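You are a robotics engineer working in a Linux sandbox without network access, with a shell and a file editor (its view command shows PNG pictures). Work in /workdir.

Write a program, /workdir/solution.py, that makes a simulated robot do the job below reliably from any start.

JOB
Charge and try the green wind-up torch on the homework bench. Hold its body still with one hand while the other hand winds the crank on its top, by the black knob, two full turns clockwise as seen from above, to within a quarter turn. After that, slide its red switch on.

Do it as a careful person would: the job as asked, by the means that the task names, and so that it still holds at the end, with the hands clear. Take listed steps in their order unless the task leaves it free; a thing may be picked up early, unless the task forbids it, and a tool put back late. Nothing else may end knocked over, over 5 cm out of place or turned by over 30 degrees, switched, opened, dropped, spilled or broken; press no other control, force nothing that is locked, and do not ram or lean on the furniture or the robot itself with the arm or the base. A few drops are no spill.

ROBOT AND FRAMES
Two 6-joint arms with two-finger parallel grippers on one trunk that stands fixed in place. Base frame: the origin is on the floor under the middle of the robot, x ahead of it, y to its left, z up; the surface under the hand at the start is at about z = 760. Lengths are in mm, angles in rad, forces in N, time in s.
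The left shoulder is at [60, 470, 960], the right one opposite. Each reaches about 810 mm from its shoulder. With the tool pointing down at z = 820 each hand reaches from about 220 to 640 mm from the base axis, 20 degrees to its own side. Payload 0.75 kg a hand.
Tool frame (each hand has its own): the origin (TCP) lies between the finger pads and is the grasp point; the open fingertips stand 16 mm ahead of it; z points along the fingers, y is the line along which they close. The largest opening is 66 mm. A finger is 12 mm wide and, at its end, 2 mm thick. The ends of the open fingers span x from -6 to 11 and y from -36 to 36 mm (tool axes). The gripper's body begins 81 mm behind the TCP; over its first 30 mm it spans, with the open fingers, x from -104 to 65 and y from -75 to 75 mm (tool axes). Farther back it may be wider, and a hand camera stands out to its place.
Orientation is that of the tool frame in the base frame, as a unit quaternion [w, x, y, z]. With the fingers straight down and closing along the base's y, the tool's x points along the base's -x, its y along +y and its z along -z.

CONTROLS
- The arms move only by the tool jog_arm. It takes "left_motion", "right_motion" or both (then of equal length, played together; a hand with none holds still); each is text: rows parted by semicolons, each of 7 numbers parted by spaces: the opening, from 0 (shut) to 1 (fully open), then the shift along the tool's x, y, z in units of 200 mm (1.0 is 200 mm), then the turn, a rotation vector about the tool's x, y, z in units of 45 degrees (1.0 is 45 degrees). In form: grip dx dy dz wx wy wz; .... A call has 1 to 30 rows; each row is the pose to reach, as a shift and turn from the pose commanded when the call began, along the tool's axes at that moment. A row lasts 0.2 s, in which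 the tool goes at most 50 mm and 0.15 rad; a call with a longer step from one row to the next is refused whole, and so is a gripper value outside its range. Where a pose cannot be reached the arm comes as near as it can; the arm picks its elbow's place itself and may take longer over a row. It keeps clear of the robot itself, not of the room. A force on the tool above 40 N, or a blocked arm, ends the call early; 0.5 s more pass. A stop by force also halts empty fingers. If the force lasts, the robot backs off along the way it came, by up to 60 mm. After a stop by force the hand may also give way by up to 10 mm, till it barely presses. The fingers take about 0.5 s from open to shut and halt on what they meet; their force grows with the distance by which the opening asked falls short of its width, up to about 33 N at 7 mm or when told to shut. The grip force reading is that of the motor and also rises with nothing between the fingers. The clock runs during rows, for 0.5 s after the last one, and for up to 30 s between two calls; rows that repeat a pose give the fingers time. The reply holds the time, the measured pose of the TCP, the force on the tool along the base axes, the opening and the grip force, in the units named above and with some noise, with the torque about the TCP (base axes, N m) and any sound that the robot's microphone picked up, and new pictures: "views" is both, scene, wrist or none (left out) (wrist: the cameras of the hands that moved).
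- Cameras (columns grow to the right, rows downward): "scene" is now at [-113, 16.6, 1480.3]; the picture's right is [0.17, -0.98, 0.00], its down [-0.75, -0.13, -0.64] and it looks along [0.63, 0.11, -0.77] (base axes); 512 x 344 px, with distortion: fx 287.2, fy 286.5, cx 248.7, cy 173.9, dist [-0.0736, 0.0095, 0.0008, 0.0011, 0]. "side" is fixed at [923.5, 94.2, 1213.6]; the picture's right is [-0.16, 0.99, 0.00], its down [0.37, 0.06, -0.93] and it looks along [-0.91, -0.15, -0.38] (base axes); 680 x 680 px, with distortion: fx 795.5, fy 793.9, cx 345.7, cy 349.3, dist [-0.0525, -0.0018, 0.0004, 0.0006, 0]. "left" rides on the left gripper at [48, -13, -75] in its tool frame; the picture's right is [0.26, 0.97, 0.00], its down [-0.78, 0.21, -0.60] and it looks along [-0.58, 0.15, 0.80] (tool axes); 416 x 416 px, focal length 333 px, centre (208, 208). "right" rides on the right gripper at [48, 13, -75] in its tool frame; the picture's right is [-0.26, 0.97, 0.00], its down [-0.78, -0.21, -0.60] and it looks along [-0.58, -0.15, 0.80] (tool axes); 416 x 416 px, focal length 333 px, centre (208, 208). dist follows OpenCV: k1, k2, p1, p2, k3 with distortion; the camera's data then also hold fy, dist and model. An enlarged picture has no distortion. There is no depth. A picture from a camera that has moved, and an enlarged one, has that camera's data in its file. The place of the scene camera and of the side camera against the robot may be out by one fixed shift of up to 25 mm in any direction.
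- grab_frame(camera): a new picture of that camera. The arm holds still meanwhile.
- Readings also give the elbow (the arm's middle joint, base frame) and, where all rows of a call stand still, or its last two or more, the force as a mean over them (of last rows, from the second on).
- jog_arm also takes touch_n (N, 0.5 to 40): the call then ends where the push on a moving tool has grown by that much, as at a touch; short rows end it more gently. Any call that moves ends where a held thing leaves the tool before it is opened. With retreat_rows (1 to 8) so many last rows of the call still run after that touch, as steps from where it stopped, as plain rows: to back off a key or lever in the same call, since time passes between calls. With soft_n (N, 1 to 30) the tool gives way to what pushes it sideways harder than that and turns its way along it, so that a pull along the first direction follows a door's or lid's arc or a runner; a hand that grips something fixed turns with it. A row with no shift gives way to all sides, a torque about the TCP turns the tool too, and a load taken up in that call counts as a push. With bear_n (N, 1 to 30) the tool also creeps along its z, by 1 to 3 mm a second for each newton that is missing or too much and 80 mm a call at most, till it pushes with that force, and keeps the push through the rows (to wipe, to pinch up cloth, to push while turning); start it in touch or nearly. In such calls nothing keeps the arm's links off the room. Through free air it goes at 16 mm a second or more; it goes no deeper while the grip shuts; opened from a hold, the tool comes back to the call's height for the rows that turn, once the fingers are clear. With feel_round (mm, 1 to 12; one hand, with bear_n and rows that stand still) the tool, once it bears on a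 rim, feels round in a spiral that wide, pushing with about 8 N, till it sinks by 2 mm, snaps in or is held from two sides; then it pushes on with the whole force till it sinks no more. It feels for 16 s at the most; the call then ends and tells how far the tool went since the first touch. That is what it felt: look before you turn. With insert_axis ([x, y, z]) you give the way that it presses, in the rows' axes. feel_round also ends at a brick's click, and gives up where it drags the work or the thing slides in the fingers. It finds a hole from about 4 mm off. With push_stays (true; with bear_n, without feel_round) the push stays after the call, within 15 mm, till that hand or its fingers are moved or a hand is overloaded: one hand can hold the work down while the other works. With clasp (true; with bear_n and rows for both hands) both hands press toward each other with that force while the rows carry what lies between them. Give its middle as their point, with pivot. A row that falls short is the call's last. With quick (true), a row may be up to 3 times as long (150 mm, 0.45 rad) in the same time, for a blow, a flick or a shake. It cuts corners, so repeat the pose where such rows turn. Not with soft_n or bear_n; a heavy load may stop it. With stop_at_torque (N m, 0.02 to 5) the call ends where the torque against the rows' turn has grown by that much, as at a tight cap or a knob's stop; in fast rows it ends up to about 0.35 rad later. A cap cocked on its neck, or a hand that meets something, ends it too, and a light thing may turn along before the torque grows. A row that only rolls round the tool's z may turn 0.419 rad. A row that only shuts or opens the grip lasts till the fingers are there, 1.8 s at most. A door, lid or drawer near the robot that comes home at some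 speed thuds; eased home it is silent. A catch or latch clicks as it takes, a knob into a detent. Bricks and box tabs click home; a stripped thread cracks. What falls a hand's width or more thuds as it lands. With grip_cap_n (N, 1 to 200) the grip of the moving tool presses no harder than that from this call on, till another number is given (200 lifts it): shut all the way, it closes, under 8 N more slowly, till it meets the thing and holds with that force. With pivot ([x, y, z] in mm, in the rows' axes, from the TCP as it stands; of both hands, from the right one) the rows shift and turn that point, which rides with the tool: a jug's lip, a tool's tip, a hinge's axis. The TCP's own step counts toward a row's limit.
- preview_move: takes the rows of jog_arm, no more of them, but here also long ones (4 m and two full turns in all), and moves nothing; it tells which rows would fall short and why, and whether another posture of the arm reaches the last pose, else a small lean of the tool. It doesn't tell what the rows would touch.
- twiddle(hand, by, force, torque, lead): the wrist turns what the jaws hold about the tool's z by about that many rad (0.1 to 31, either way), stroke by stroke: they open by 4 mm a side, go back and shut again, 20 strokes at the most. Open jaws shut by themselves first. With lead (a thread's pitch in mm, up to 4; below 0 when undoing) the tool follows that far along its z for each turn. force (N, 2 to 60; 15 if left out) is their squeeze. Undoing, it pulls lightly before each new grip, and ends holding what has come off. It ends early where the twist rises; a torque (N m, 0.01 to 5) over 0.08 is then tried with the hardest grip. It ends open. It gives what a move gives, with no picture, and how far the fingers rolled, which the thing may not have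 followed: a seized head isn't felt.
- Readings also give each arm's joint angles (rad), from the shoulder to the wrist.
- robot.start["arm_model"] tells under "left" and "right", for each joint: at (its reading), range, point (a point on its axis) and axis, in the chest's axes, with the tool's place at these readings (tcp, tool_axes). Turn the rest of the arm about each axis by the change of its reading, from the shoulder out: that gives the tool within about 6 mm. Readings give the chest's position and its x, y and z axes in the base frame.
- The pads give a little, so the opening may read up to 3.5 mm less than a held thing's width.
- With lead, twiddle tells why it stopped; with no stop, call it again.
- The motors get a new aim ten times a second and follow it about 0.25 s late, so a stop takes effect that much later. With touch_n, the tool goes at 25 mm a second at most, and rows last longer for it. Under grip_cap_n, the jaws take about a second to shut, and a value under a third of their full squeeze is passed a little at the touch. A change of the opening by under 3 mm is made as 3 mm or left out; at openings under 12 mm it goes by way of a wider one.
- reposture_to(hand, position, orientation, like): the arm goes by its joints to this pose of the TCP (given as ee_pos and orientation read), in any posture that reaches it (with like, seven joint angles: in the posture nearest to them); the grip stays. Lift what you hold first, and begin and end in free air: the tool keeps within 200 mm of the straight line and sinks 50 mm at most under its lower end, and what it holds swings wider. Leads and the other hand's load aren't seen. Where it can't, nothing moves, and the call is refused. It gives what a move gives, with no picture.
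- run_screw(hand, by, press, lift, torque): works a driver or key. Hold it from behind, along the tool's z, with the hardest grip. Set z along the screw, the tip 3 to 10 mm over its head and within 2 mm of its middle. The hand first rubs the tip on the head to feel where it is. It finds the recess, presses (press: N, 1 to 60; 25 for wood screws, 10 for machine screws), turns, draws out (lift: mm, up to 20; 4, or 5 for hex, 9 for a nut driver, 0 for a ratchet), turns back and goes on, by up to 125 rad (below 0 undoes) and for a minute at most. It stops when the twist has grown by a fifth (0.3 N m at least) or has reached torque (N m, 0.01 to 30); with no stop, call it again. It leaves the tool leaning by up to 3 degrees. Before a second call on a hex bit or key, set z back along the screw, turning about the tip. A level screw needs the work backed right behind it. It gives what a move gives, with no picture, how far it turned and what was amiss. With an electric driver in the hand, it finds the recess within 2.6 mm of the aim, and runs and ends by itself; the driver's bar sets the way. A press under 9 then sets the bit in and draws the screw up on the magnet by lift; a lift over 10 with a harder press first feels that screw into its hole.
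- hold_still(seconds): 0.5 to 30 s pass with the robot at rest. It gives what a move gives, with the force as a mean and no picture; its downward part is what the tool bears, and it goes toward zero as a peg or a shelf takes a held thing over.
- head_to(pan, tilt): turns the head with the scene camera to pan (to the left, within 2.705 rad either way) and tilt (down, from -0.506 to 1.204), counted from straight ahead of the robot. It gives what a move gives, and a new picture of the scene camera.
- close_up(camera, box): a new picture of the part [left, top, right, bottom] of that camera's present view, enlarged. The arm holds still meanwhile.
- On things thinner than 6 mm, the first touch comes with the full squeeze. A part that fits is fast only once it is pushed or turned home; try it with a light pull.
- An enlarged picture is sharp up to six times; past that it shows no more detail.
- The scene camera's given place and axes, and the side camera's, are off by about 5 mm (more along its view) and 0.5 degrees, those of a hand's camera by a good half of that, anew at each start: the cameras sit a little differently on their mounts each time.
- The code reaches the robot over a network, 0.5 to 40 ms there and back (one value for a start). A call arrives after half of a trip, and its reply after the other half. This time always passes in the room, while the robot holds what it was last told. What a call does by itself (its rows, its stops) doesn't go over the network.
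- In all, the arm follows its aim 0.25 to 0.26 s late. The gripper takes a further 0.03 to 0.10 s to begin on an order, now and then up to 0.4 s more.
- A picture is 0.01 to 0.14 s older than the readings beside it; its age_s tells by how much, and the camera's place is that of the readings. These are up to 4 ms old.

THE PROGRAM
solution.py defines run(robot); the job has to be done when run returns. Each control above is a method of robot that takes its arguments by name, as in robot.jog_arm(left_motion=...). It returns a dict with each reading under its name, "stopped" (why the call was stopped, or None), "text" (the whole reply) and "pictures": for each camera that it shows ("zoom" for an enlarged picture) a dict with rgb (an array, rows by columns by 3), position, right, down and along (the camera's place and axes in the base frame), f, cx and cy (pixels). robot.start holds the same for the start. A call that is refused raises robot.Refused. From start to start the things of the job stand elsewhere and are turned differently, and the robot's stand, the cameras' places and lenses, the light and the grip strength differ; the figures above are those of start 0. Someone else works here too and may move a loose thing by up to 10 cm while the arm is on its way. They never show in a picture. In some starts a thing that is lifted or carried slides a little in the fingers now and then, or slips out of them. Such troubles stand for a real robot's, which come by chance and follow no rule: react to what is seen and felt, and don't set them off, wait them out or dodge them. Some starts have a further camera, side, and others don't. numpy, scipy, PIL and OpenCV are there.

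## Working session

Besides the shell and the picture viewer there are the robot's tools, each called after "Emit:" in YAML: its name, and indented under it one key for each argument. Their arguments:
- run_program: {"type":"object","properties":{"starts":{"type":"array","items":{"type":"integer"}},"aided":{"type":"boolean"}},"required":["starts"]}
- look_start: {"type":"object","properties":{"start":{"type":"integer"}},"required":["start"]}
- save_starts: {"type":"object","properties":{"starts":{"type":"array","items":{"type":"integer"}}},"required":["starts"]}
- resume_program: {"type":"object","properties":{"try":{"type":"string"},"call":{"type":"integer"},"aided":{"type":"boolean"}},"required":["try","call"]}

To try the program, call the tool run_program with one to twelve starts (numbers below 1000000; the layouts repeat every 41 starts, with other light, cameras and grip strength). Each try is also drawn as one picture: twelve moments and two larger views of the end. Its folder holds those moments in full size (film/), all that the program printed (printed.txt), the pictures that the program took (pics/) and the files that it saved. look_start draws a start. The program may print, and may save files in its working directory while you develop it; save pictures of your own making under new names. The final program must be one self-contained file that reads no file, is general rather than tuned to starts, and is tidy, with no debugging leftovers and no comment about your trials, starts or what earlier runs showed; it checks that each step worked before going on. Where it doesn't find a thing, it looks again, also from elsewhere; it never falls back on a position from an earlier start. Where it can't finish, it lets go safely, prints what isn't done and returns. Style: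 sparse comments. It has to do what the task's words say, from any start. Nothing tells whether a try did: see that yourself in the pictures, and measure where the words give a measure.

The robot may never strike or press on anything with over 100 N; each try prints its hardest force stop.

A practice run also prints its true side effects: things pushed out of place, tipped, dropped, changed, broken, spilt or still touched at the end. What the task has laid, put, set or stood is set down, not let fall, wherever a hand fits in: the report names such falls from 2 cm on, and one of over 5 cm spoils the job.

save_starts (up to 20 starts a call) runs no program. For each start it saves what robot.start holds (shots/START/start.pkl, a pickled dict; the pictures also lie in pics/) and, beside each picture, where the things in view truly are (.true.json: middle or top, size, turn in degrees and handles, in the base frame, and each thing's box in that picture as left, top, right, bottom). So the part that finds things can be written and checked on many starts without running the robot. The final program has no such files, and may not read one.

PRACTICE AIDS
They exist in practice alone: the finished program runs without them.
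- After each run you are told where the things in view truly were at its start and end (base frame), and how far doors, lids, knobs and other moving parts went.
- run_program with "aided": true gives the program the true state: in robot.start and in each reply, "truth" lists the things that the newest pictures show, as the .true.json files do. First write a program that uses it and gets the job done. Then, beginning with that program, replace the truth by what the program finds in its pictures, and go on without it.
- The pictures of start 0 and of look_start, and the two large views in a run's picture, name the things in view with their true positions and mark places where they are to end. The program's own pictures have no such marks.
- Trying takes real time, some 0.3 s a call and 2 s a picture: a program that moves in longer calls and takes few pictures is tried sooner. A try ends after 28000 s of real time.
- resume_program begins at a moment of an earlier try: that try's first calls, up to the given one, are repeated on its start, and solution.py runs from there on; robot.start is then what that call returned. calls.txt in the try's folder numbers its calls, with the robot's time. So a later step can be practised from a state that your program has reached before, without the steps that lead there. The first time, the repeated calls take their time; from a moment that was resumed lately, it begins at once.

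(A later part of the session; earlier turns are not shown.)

Emit:
run_program:
  starts: [1]
  aided: true

```text
start 1: the program crashed; ended at 80 s after 70 calls; force stops 0; side effects: torch is still touched; picture: runs/011_start1/film.png
truly, at the start (base frame, mm): wind-up torch middle [436.0, 60.0, 782.0], turned 81.0 degrees; torch crank middle [465.0, 94.0, 823.0], turned to 0.0 degrees (shut 0.0, open 360.0); wind-up torch switch middle [433.0, 16.0, 811.0], slid to 0.0 (shut 0.0, open 14.0); battery tester key middle [555.0, 323.0, 779.0], slid to -0.0 (shut 0.0, open 2.0); reading award middle [380.0, -350.0, 760.0], its own corners [[310.0, -458.0, 760.0], [458.0, -452.0, 760.0], [450.0, -243.0, 760.0], [302.0, -248.0, 760.0]], 100% lying open; rubber stamp middle [565.0, -190.0, 794.0], turned -85.0 degrees; sums worksheet middle [630.0, 150.0, 760.0], its own corners [[525.0, 224.0, 760.0], [525.0, 76.0, 760.0], [735.0, 76.0, 760.0], [735.0, 224.0, 760.0]], 100% lying open; battery tester middle [575.0, 355.0, 775.0], turned -90.0 degrees
truly, at the end (base frame, mm): wind-up torch middle [423.0, 70.0, 785.0], turned 92.0 degrees; torch crank middle [430.0, 89.0, 827.0], turned to 59.1 degrees (shut 0.0, open 360.0); wind-up torch switch middle [425.0, 26.0, 814.0], slid to 0.0 (shut 0.0, open 14.0); sums worksheet middle [630.0, 150.0, 760.0], its own corners [[525.0, 224.0, 760.0], [525.0, 76.0, 760.0], [735.0, 76.0, 760.0], [735.0, 224.0, 760.0]], 100% lying open; battery tester key middle [555.0, 323.0, 779.0], slid to -0.0 (shut 0.0, open 2.0); bench left drawer middle [473.0, 314.0, 647.0], slid to 0.0 (shut 0.0, open 328.0); rubber stamp middle [565.0, -190.0, 794.0], turned -85.0 degrees; battery tester middle [575.0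, 355.0, 775.0], turned -90.0 degrees; red ink pad middle [650.0, -205.0, 766.0], turned -90.0 degrees; rechargeable battery middle [678.0, 324.0, 771.0], turned -90.0 degrees; battery tray middle [700.0, 355.0, 767.0], turned -90.0 degrees; alkaline battery middle [722.0, 324.0, 771.0], turned -90.0 degrees; rechargeable battery middle [678.0, 386.0, 771.0], turned -90.0 degrees; calculator plus key middle [558.0, 478.0, 776.0], slid to -0.0 (shut 0.0, open 2.0); reading award middle [380.0, -350.0, 760.0], its own corners [[310.0, -458.0, 760.0], [458.0, -452.0, 760.0], [450.0, -243.0, 760.0], [302.0, -248.0, 760.0]], 100% lying open; calculator minus key middle [584.0, 479.0, 776.0], slid to -0.0 (shut 0.0, open 2.0)
truly, parts that move: torch crank turns from 0 (shut) to 360 (open) degrees: 0 at the start, 0 to 59.1 on the way, 59.1 at the end; wind-up torch switch slides from 0 (shut) to 14 (open) mm: 0 at the start, 0 to 0 on the way, 0 at the end; battery tester key slides from 0 (shut) to 2 (open) mm: -0 at the start, -0 to -0 on the way, -0 at the end; calculator plus key slides from 0 (shut) to 2 (open) mm: -0 at the start, -0 to -0 on the way, -0 at the end; calculator equals key slides from 0 (shut) to 2 (open) mm: -0 at the start, -0 to -0 on the way, -0 at the end; calculator zero key slides from 0 (shut) to 2 (open) mm: -0 at the start, -0 to -0 on the way, -0 at the end; calculator minus key slides from 0 (shut) to 2 (open) mm: -0 at the start, -0 to -0 on the way, -0 at the end; calculator clear key slides from 0 (shut) to 2 (open) mm: -0 at the start, -0 to -0 on the way, -0 at the end
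lag=[ -4 -22 -10  13  -1 -21] F=[-2.4, 2.8, 7.7] gap=65.5/0.5   T [422.0, 70.0, 785.0] yaw 91.0 tilt 6 crank 59.1 sw 0.0
  l t=72.2 rows=2 tool=[460.3 129.6 788.6] lag=[-4 16  5  0 -8 -2] F=[-2.8, 1.1, -9.5] gap=65.5/0.0   T [422.0, 70.0, 785.0] yaw 91.0 tilt 6 crank 59.1 sw 0.0
  l t=73.1 rows=2 tool=[458.  130.8 787.8] lag=[ -4  15 -11   5  -4  -5] F=[11.1, -7.3, -11.9] gap=65.5/0.0   T [422.0, 70.0, 785.0] yaw 91.0 tilt 6 crank 59.1 sw 0.0
  l t=74.4 rows=3 tool=[458.  132.5 788.1] lag=[ 0 11 -4 -1 -9 -3] F=[8.2, -2.9, -3.6] gap=55.0/25.4   T [420.0, 71.0, 785.0] yaw 92.0 tilt 6 crank 59.1 sw 0.0
  l t=75.3 rows=2 tool=[460.8 130.6 788.5] lag=[ -5 -25   0  -3  -2   3] F=[-1.2, 0.8, 5.4] gap=55.0/24.4   T [422.0, 70.0, 785.0] yaw 91.0 tilt 6 crank 59.1 sw 0.0
>> release right
  r t=76.4 rows=3 tool=[433.6  14.8 782.4] lag=[  8  -9   0  18   8 -15] F=[0.8, 0.8, -0.2] gap=66.0/0.1   T [423.0, 70.0, 785.0] yaw 92.0 tilt 6 crank 59.1 sw 0.0
  r t=78.1 rows=6 tool=[433.3  13.4 866.5] lag=[  5  21   8  27   1 -27] F=[-1.4, 0.2, -8.8] gap=66.0/0.0   T [423.0, 70.0, 785.0] yaw 92.0 tilt 6 crank 59.1 sw 0.0
  r t=79.6 rows=5 tool=[440.   -8.4 878.1] lag=[  2 -30  17  16  -7  -9] F=[-14.8, -15.1, -0.4] gap=66.0/0.1   T [423.0, 70.0, 785.0] yaw 92.0 tilt 6 crank 59.1 sw 0.0
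FIT 11 [423.8  73.4 757.1] yaw 92.8 tilt [-1.8 -2. ] crank -91.3 slide 1.0 [51, 12, 29, 0, 0] [55, 23, 34, 0, 0] [0.1 0.2 0.6 0.4 0.7 0.2 4.  0.4] 0.1s
Traceback (most recent call last):
  File "solution.py", line 1042, in run
    try: _run(robot)
         ~~~~^^^^^^^
  File "solution.py", line 998, in run
    job.do()
    ~~~~~~^^
  File "solution.py", line 826, in do
    self.switch_on(front, rear)
    ~~~~~~~~~~~~~~^^^^^^^^^^^^^
  File "solution.py", line 1054, in g
    r = f(self, *a, **k)
  File "solution.py", line 976, in switch_on
    if seen.slide > SWITCH_TRAVEL - 2:
       ^^^^^^^^^^
AttributeError: 'NoneType' object has no attribute 'slide'

During handling of the above exception, another exception occurred:

Traceback (most recent call last):
  File "solution.py", line 1045, in run
    pickle.dump(LOG, open('log.pkl', 'wb'))
    ~~~~~~~~~~~^^^^^^^^^^^^^^^^^^^^^^^^^^^^
_pickle.PicklingError: Can't pickle <class '<run_path>.Sighting'>: import of module '<run_path>' failed
```

```bash
cd /workdir; ls; ls runs; cat runs/011_start1/printed.txt | cut -c1-260 | head -200
```

```text
dev
pics
runs
shots
solution.py
src
start0
002_start1
005_start0
006_start0
007_start0
008_start1
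009_start1
010_start1
011_start1
  l t=2.8 rows=11 tool=[ 300.1  382.  1082.5] lag=[  9  15  -6 -11   3   9] F=[12.1, -5.9, 7.2] gap=66.0/0.1   T [436.0, 60.0, 782.0] yaw 81.0 tilt 0 crank 0.0 sw 0.0
  r t=5.9 rows=13 tool=[ 299.6 -381.9 1081.8] lag=[-11  15  -5  16   5  -9] F=[11.8, 6.1, 8.2] gap=66.0/0.1   T [436.0, 60.0, 782.0] yaw 81.0 tilt 0 crank 0.0 sw 0.0
>> survey
FIT 0 [420.6  64.9 763.7] yaw 81.4 tilt [-0.2 -0.2] crank -90.9 slide -0.5 [76, 16, 19, 23, 10] [77, 16, 24, 28, 10] [0.2 0.5 0.7 0.3 0.3 0.2 0.5 0.4] 0.5s
>> inspect right [-51.5  -0.   27.1]/0/40
  r t=13.1 rows=18 tool=[408.4  -7.2 887.6] lag=[ -2 -12   9   2   8  -6] F=[-10.8, -12.0, 2.1] gap=66.0/0.1   T [436.0, 60.0, 782.0] yaw 81.0 tilt 0 crank 0.0 sw 0.0
FIT 1 [444.9  61.7 766.2] yaw 81.1 tilt [-1.  -4.3] crank -90.9 slide 0.5 [52, 15, 32, 0, 0] [52, 23, 34, 0, 0] [0.1 0.1 0.5 0.5 0.6 0.1 4.  0.3] 0.1s
    corr right [ 2.2  9.3 -0.7] [-4.3  1.   0. ]
>> grasp right [-51.5  -0.   27.1]/0/40
>> descend right [-51.5  -0.   27.1]/0/40
  r t=14.4 rows=3 tool=[433.   13.6 866.7] lag=[  4 -11   6 -14   9  13] F=[-12.1, -10.6, 4.5] gap=66.0/0.0   T [436.0, 60.0, 782.0] yaw 81.0 tilt 0 crank 0.0 sw 0.0
FIT 2 [446.3  60.5 760.9] yaw 80.7 tilt [0.9 1.9] crank -90.9 slide 0.8 [81, 24, 36, 0, 0] [81, 26, 39, 0, 0] [0.1 0.1 0.3 0.4 0.4 0.1 4.  0.3] 0.1s
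    corr right [ 0.5  5.9 -3.4] [-2.4  0.1  0. ]
  r t=15.9 rows=4 tool=[438.1   9.6 826.1] lag=[  0 -13  10   9  10  -5] F=[-12.3, -12.6, 6.3] gap=66.0/0.0   T [436.0, 60.0, 782.0] yaw 81.0 tilt 0 crank 0.0 sw 0.0
FIT 3 [446.9  60.4 760.4] yaw 80.5 tilt [ 0.1 -0.2] crank -90.9 slide 0.2 [76, 25, 43, 0, 0] [84, 36, 53, 0, 0] [0.1 0.1 0.2 0.2 0.3 0.1 4.  0.2] 0.1s
    corr right [ 0.4  6.1 -3.7] [-2.6  0.   0. ]
  r t=17.5 rows=5 tool=[439.5   9.5 785.9] lag=[ -1 -10   4  -4   6  10] F=[-10.3, -10.6, 7.3] gap=66.0/0.2   T [436.0, 60.0, 782.0] yaw 81.0 tilt 0 crank 0.0 sw 0.0
  r t=18.4 rows=2 tool=[438.   10.7 786.7] lag=[ -1  18 -11  -4   1   6] F=[9.9, 8.2, -4.6] gap=66.0/0.0   T [436.0, 60.0, 782.0] yaw 81.0 tilt 0 crank 0.0 sw 0.0
  r t=19.9 rows=3 tool=[437.   10.8 785.9] lag=[ -1  18  -4  17  -1 -10] F=[10.7, 8.6, 0.1] gap=54.7/24.6   T [435.0, 60.0, 782.0] yaw 81.0 tilt 0 crank 0.0 sw 0.0
FIT 4 [446.9  60.9 760.7] yaw 80.4 tilt [-0.2  1.1] crank -90.9 slide -0.5 [50, 46, 48, 0, 0] [51, 65, 84, 0, 0] [0.1 0.1 0.2 0.1 0.2 0.1 4.  0.2] 0.1s
    corr right [ 0.6  5.  -5.4] [-1.5  0.2  0.1]
  r t=21.0 rows=2 tool=[437.4  11.  784.1] lag=[  0 -15   2  11   6  -1] F=[-2.8, -2.5, 8.5] gap=54.7/24.9   T [435.0, 62.0, 782.0] yaw 81.0 tilt 0 crank 0.0 sw 0.0
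>> wind right left
FIT 5 [421.6  67.7 762. ] yaw 81.2 tilt [-0.2 -0.3] crank -91.3 slide -0.5 [64, 12, 0, 24, 9] [71, 12, 4, 28, 9] [0.3 0.7 0.9 0.3 0.3 0.3 0.6 0.3] 0.2s
>> inspect left [71.5 -0.  47.1]/-180/40
  l t=26.0 rows=15 tool=[461.1 152.3 907.2] lag=[ 4 -9  6 -2  6  5] F=[-13.5, 7.0, 1.4] gap=66.0/0.0   T [436.0, 62.0, 782.0] yaw 81.0 tilt 0 crank 0.0 sw -0.0
FIT 6 [426.4  64.1 748. ] yaw 78.7 tilt [ 0.8 -0.6] crank -91.3 slide -0.1 [69, 6, 0, 16, 14] [69, 6, 0, 32, 14] [0.2 0.1 0.6 0.3 0.7 0.2 1.5 0.4] 0.1s
    corr left [14.4 -0.7 11.5] [-0.6 -0.8  2.5]
>> descend left [ 47.2 -35.   81.1]/-180/40
  l t=27.8 rows=6 tool=[487.3 102.5 872. ] lag=[  2 -14  15  -5   2   3] F=[-16.3, 10.1, 2.4] gap=66.0/0.1   T [436.0, 62.0, 782.0] yaw 81.0 tilt 0 crank 0.0 sw 0.0
FIT 7 [446.5  61.3 762.5] yaw 81.3 tilt [-0.4 -0.6] crank -91.5 slide -0.2 [41, 26, 4, 29, 11] [63, 26, 4, 39, 16] [0.2 0.2 0.4 0.2 0.5 0.2 1.2 0.3] 0.1s
    corr left [15.7 -0.6  8.3] [-1.2 -0.4  2.3]
  l t=28.9 rows=2 tool=[490.9 101.2 870.4] lag=[ 3 25  7 -8  4  7] F=[-2.9, -0.3, -7.1] gap=66.0/0.1   T [436.0, 62.0, 782.0] yaw 81.0 tilt 0 crank 0.0 sw 0.0
  l t=29.8 rows=2 tool=[488.1 102.7 867.7] lag=[  1  35 -10  -3   4   3] F=[19.8, -10.2, -6.2] gap=66.0/0.1   T [436.0, 62.0, 782.0] yaw 81.0 tilt 0 crank 0.0 sw -0.0
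  l t=30.7 rows=2 tool=[488.4 101.5 871.9] lag=[  1  36 -10  -1   4  -1] F=[20.4, -10.9, -5.8] gap=66.0/0.1   T [436.0, 62.0, 782.0] yaw 81.0 tilt 0 crank 0.0 sw -0.0
  l t=32.0 rows=4 tool=[486.8 101.7 838.7] lag=[  1 -12  -3  -5   4  -6] F=[4.6, -1.2, 5.3] gap=66.0/0.0   T [436.0, 62.0, 782.0] yaw 81.0 tilt 0 crank 0.0 sw 0.0
  l t=33.0 rows=2 tool=[487.8 101.2 842.6] lag=[ 1 31 11 -6  4  0] F=[6.6, -1.4, -7.5] gap=66.0/0.1   T [436.0, 62.0, 782.0] yaw 81.0 tilt 0 crank 0.0 sw -0.0
  l t=33.9 rows=2 tool=[488.6 101.5 841.4] lag=[  1 -13  12  -5   3   5] F=[-12.2, 7.4, 4.0] gap=66.0/0.0   T [436.0, 62.0, 782.0] yaw 81.0 tilt 0 crank 0.0 sw -0.0
  l t=37.6 rows=3 tool=[489.8 100.8 840.3] lag=[ 1 -6  2 -3  6  7] F=[-4.6, 4.0, 2.8] gap=15.4/11.6   T [436.0, 62.0, 783.0] yaw 81.0 tilt 0 crank 0.0 sw -0.0
  l t=40.5 rows=12 tool=[464.1  83.6 841.7] lag=[ 33  34 -15   4  -5  -2] F=[28.0, -8.3, -8.5] gap=15.4/12.1   T [425.0, 68.0, 783.0] yaw 84.0 tilt 1 crank 37.8 sw 0.0
    PEEK crank 178 rear err [ 12.6 -14.3   0.6] front [-45.2  10.1  24. ] [-6.5, -1.2, 9.2]  T [425.0, 68.0, 783.0] yaw 84.0 tilt 1 crank 37.9 sw 0.0
  l t=43.5 rows=12 tool=[421.5 102.  848.4] lag=[-14  26 -21 -19 -16   1] F=[24.1, -26.6, -12.1] gap=16.1/13.1   T [395.0, 86.0, 786.0] yaw 95.0 tilt 7 crank 49.7 sw 0.0
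    PEEK crank 88 rear err [-11.7  -3.4   7.3] front [-33.3  32.4  25.1] [-13.2, 7.8, 5.9]  T [395.0, 86.0, 786.0] yaw 95.0 tilt 7 crank 49.7 sw 0.0
  l t=45.4 rows=12 tool=[429.9 130.  842.1] lag=[-2  0  0  2  0 -1] F=[1.4, 0.4, -2.6] gap=0.0/19.6 stopped in row 6 (left hand): the held thing left the tool; the commanded pose is now the measured one ['stopped in row 6 (left hand): the held thing left the t
    PEEK crank -2 rear err [-16.7  28.5   1. ] front [-48.5   4.7  21.5] [-2.8, -3.7, 0.4]  T [426.0, 68.0, 784.0] yaw 90.0 tilt 2 crank 47.7 sw 0.0
  l t=48.3 rows=12 tool=[491.  100.1 845.6] lag=[  2 -18   5   3   3  -1] F=[-16.1, 9.9, 3.3] gap=0.0/19.5   T [426.0, 68.0, 784.0] yaw 90.0 tilt 2 crank 47.7 sw 0.0
    PEEK crank -92 rear err [-1.  -2.4  4.5] front [-48.5   4.7  21.5] [-3.1, -2.0, 1.0]  T [426.0, 68.0, 784.0] yaw 90.0 tilt 2 crank 47.7 sw 0.0
  l t=51.3 rows=12 tool=[461.8  78.6 846.7] lag=[ 19  22 -17  18 -12 -16] F=[25.2, -8.8, -6.9] gap=0.0/19.7   T [418.0, 72.0, 784.0] yaw 92.0 tilt 4 crank 54.0 sw 0.0
    PEEK crank -182 rear err [  7.3 -12.8   5.6] front [-45.2  11.4  22.3] [-3.4, -0.8, 1.6]  T [418.0, 72.0, 784.0] yaw 92.0 tilt 4 crank 54.1 sw 0.0
  l t=54.2 rows=12 tool=[428.8 110.  854.9] lag=[  5   7 -14  -7 -21 -15] F=[18.5, -8.9, -6.3] gap=0.0/20.0   T [399.0, 83.0, 786.0] yaw 95.0 tilt 8 crank 58.6 sw 0.0
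    PEEK crank -272 rear err [-2.6 -9.4 13.8] front [-37.4  27.4  22.8] [-7.8, 2.4, -0.2]  T [399.0, 82.0, 786.0] yaw 95.0 tilt 8 crank 58.8 sw 0.0
  l t=57.2 rows=12 tool=[459.5 136.2 846.3] lag=[ -7 -21   7  -3  -5  -2] F=[-15.0, 6.3, 3.6] gap=0.0/19.3   T [422.0, 70.0, 786.0] yaw 91.0 tilt 6 crank 59.1 sw 0.0
    PEEK crank -362 rear err [-6.1  0.2  5.2] front [-47.5   6.8  22.6] [-0.6, 0.5, 0.8]  T [422.0, 70.0, 786.0] yaw 91.0 tilt 6 crank 59.1 sw 0.0
  l t=60.3 rows=12 tool=[489.6 100.6 846.4] lag=[  1 -23  11  -1  -3   0] F=[-16.1, 10.4, 3.4] gap=0.0/19.7   T [422.0, 70.0, 785.0] yaw 91.0 tilt 6 crank 59.1 sw 0.0
    PEEK crank -451 rear err [-0.8 -0.9  5.3] front [-47.6   6.8  22.3] [-1.9, -0.1, 1.4]  T [422.0, 70.0, 785.0] yaw 91.0 tilt 6 crank 59.1 sw 0.0
>> release left
  l t=61.8 rows=3 tool=[490.  100.1 846.5] lag=[ -1 -23   7   5  -3  -1] F=[-15.2, 10.1, 3.1] gap=65.5/0.1   T [422.0, 70.0, 785.0] yaw 91.0 tilt 6 crank 59.1 sw 0.0
  l t=62.7 rows=2 tool=[491.2  99.4 875.5] lag=[ -5  19  15   4 -11 -11] F=[-1.1, 0.5, -8.5] gap=65.5/0.1   T [422.0, 70.0, 785.0] yaw 91.0 tilt 6 crank 59.1 sw 0.0
>> switch_on right left
>> inspect left [71.5 -0.  27.1]/-180/40
  l t=64.6 rows=7 tool=[456.9 148.6 887.8] lag=[ -8  14   0   0 -11  -4] F=[16.3, -8.9, -6.1] gap=65.5/0.0   T [422.0, 70.0, 785.0] yaw 91.0 tilt 6 crank 59.1 sw 0.0
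FIT 8 [429.7  68.6 757.6] yaw 90.9 tilt [ 1.1 -0.1] crank -91.8 slide 0.0 [44, 0, 0, 2, 0] [66, 0, 0, 34, 16] [0.2 0.7 2.6 2.  1.7 0.6 3.  0.5] 0.1s
    corr left [ 43.7 -13.9  11. ] [-1.5 -1.4 -7.4]
>> grasp left [71.5 -0.  27.1]/-180/40
>> descend left [71.5 -0.  27.1]/-180/40
  l t=66.3 rows=4 tool=[459.5 128.8 868.3] lag=[ -1  16  -9   3   0 -11] F=[12.1, -5.3, -6.6] gap=65.5/0.0   T [422.0, 70.0, 785.0] yaw 91.0 tilt 6 crank 59.1 sw 0.0
FIT 9 [449.9  53.3 766.6] yaw 81.0 tilt [-4.4  1.4] crank -90.2 slide 0.0 [65, 0, 0, 7, 0] [66, 0, 0, 52, 23] [0.1 0.2 0.6 0.2 0.6 0.2 1.4 0.5] 0.1s
    corr left [48.5 -9.1  5.2] [-0.4  3.1 -7.2]
  l t=67.8 rows=4 tool=[458.9 131.  830.7] lag=[ -1 -27  -7   7   0  -9] F=[3.4, -0.7, 4.9] gap=65.5/0.2   T [422.0, 70.0, 785.0] yaw 91.0 tilt 6 crank 59.1 sw 0.0
FIT 10 [448.2  57.4 761.7] yaw 80.8 tilt [ 0. -0.] crank -91.3 slide 0.0 [85, 0, 0, 0, 0] [85, 0, 0, 46, 34] [0.1 0.1 0.4 1.  0.5 0.1 4.  0.5] 0.1s
    corr left [46.7 -6.1  3.4] [-0.4  3.1 -6.9]
  l t=68.8 rows=2 tool=[459.2 129.2 826.9] lag=[ -4 -29   9   5 -14  -9] F=[-12.0, 8.7, 4.6] gap=65.5/0.1   T [422.0, 70.0, 785.0] yaw 91.0 tilt 6 crank 59.1 sw 0.0
  l t=69.7 rows=2 tool=[457.4 131.1 823.6] lag=[ -6 -23 -13   8  -4  -9] F=[2.0, -2.3, 4.0] gap=65.5/0.1   T [422.0, 70.0, 785.0] yaw 91.0 tilt 6 crank 59.1 sw 0.0
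  l t=71.2 rows=5 tool=[457.2 132.5 785.1] lag=[ -4 -22 -10  13  -1 -21] F=[-2.4, 2.8, 7.7] gap=65.5/0.5   T [422.0, 70.0, 785.0] yaw 91.0 tilt 6 crank 59.1 sw 0.0
  l t=72.2 rows=2 tool=[460.3 129.6 788.6] lag=[-4 16  5  0 -8 -2] F=[-2.8, 1.1, -9.5] gap=65.5/0.0   T [422.0, 70.0, 785.0] yaw 91.0 tilt 6 crank 59.1 sw 0.0
  l t=73.1 rows=2 tool=[458.  130.8 787.8] lag=[ -4  15 -11   5  -4  -5] F=[11.1, -7.3, -11.9] gap=65.5/0.0   T [422.0, 70.0, 785.0] yaw 91.0 tilt 6 crank 59.1 sw 0.0
  l t=74.4 rows=3 tool=[458.  132.5 788.1] lag=[ 0 11 -4 -1 -9 -3] F=[8.2, -2.9, -3.6] gap=55.0/25.4   T [420.0, 71.0, 785.0] yaw 92.0 tilt 6 crank 59.1 sw 0.0
  l t=75.3 rows=2 tool=[460.8 130.6 788.5] lag=[ -5 -25   0  -3  -2   3] F=[-1.2, 0.8, 5.4] gap=55.0/24.4   T [422.0, 70.0, 785.0] yaw 91.0 tilt 6 crank 59.1 sw 0.0
>> release right
  r t=76.4 rows=3 tool=[433.6  14.8 782.4] lag=[  8  -9   0  18   8 -15] F=[0.8, 0.8, -0.2] gap=66.0/0.1   T [423.0, 70.0, 785.0] yaw 92.0 tilt 6 crank 59.1 sw 0.0
  r t=78.1 rows=6 tool=[433.3  13.4 866.5] lag=[  5  21   8  27   1 -27] F=[-1.4, 0.2, -8.8] gap=66.0/0.0   T [423.0, 70.0, 785.0] yaw 92.0 tilt 6 crank 59.1 sw 0.0
  r t=79.6 rows=5 tool=[440.   -8.4 878.1] lag=[  2 -30  17  16  -7  -9] F=[-14.8, -15.1, -0.4] gap=66.0/0.1   T [423.0, 70.0, 785.0] yaw 92.0 tilt 6 crank 59.1 sw 0.0
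FIT 11 [423.8  73.4 757.1] yaw 92.8 tilt [-1.8 -2. ] crank -91.3 slide 1.0 [51, 12, 29, 0, 0] [55, 23, 34, 0, 0] [0.1 0.2 0.6 0.4 0.7 0.2 4.  0.4] 0.1s
Traceback (most recent call last):
  File "solution.py", line 1042, in run
    try: _run(robot)
         ~~~~^^^^^^^
  File "solution.py", line 998, in run
    job.do()
    ~~~~~~^^
  File "solution.py", line 826, in do
    self.switch_on(front, rear)
    ~~~~~~~~~~~~~~^^^^^^^^^^^^^
  File "solution.py", line 1054, in g
    r = f(self, *a, **k)
  File "solution.py", line 976, in switch_on
    if seen.slide > SWITCH_TRAVEL - 2:
       ^^^^^^^^^^
AttributeError: 'NoneType' object has no attribute 'slide'

During handling of the above exception, another exception occurred:

Traceback (most recent call last):
  File "solution.py", line 1045, in run
    pickle.dump(LOG, open('log.pkl', 'wb'))
    ~~~~~~~~~~~^^^^^^^^^^^^^^^^^^^^^^^^^^^^
_pickle.PicklingError: Can't pickle <class '<run_path>.Sighting'>: import of module '<run_path>' failed
```

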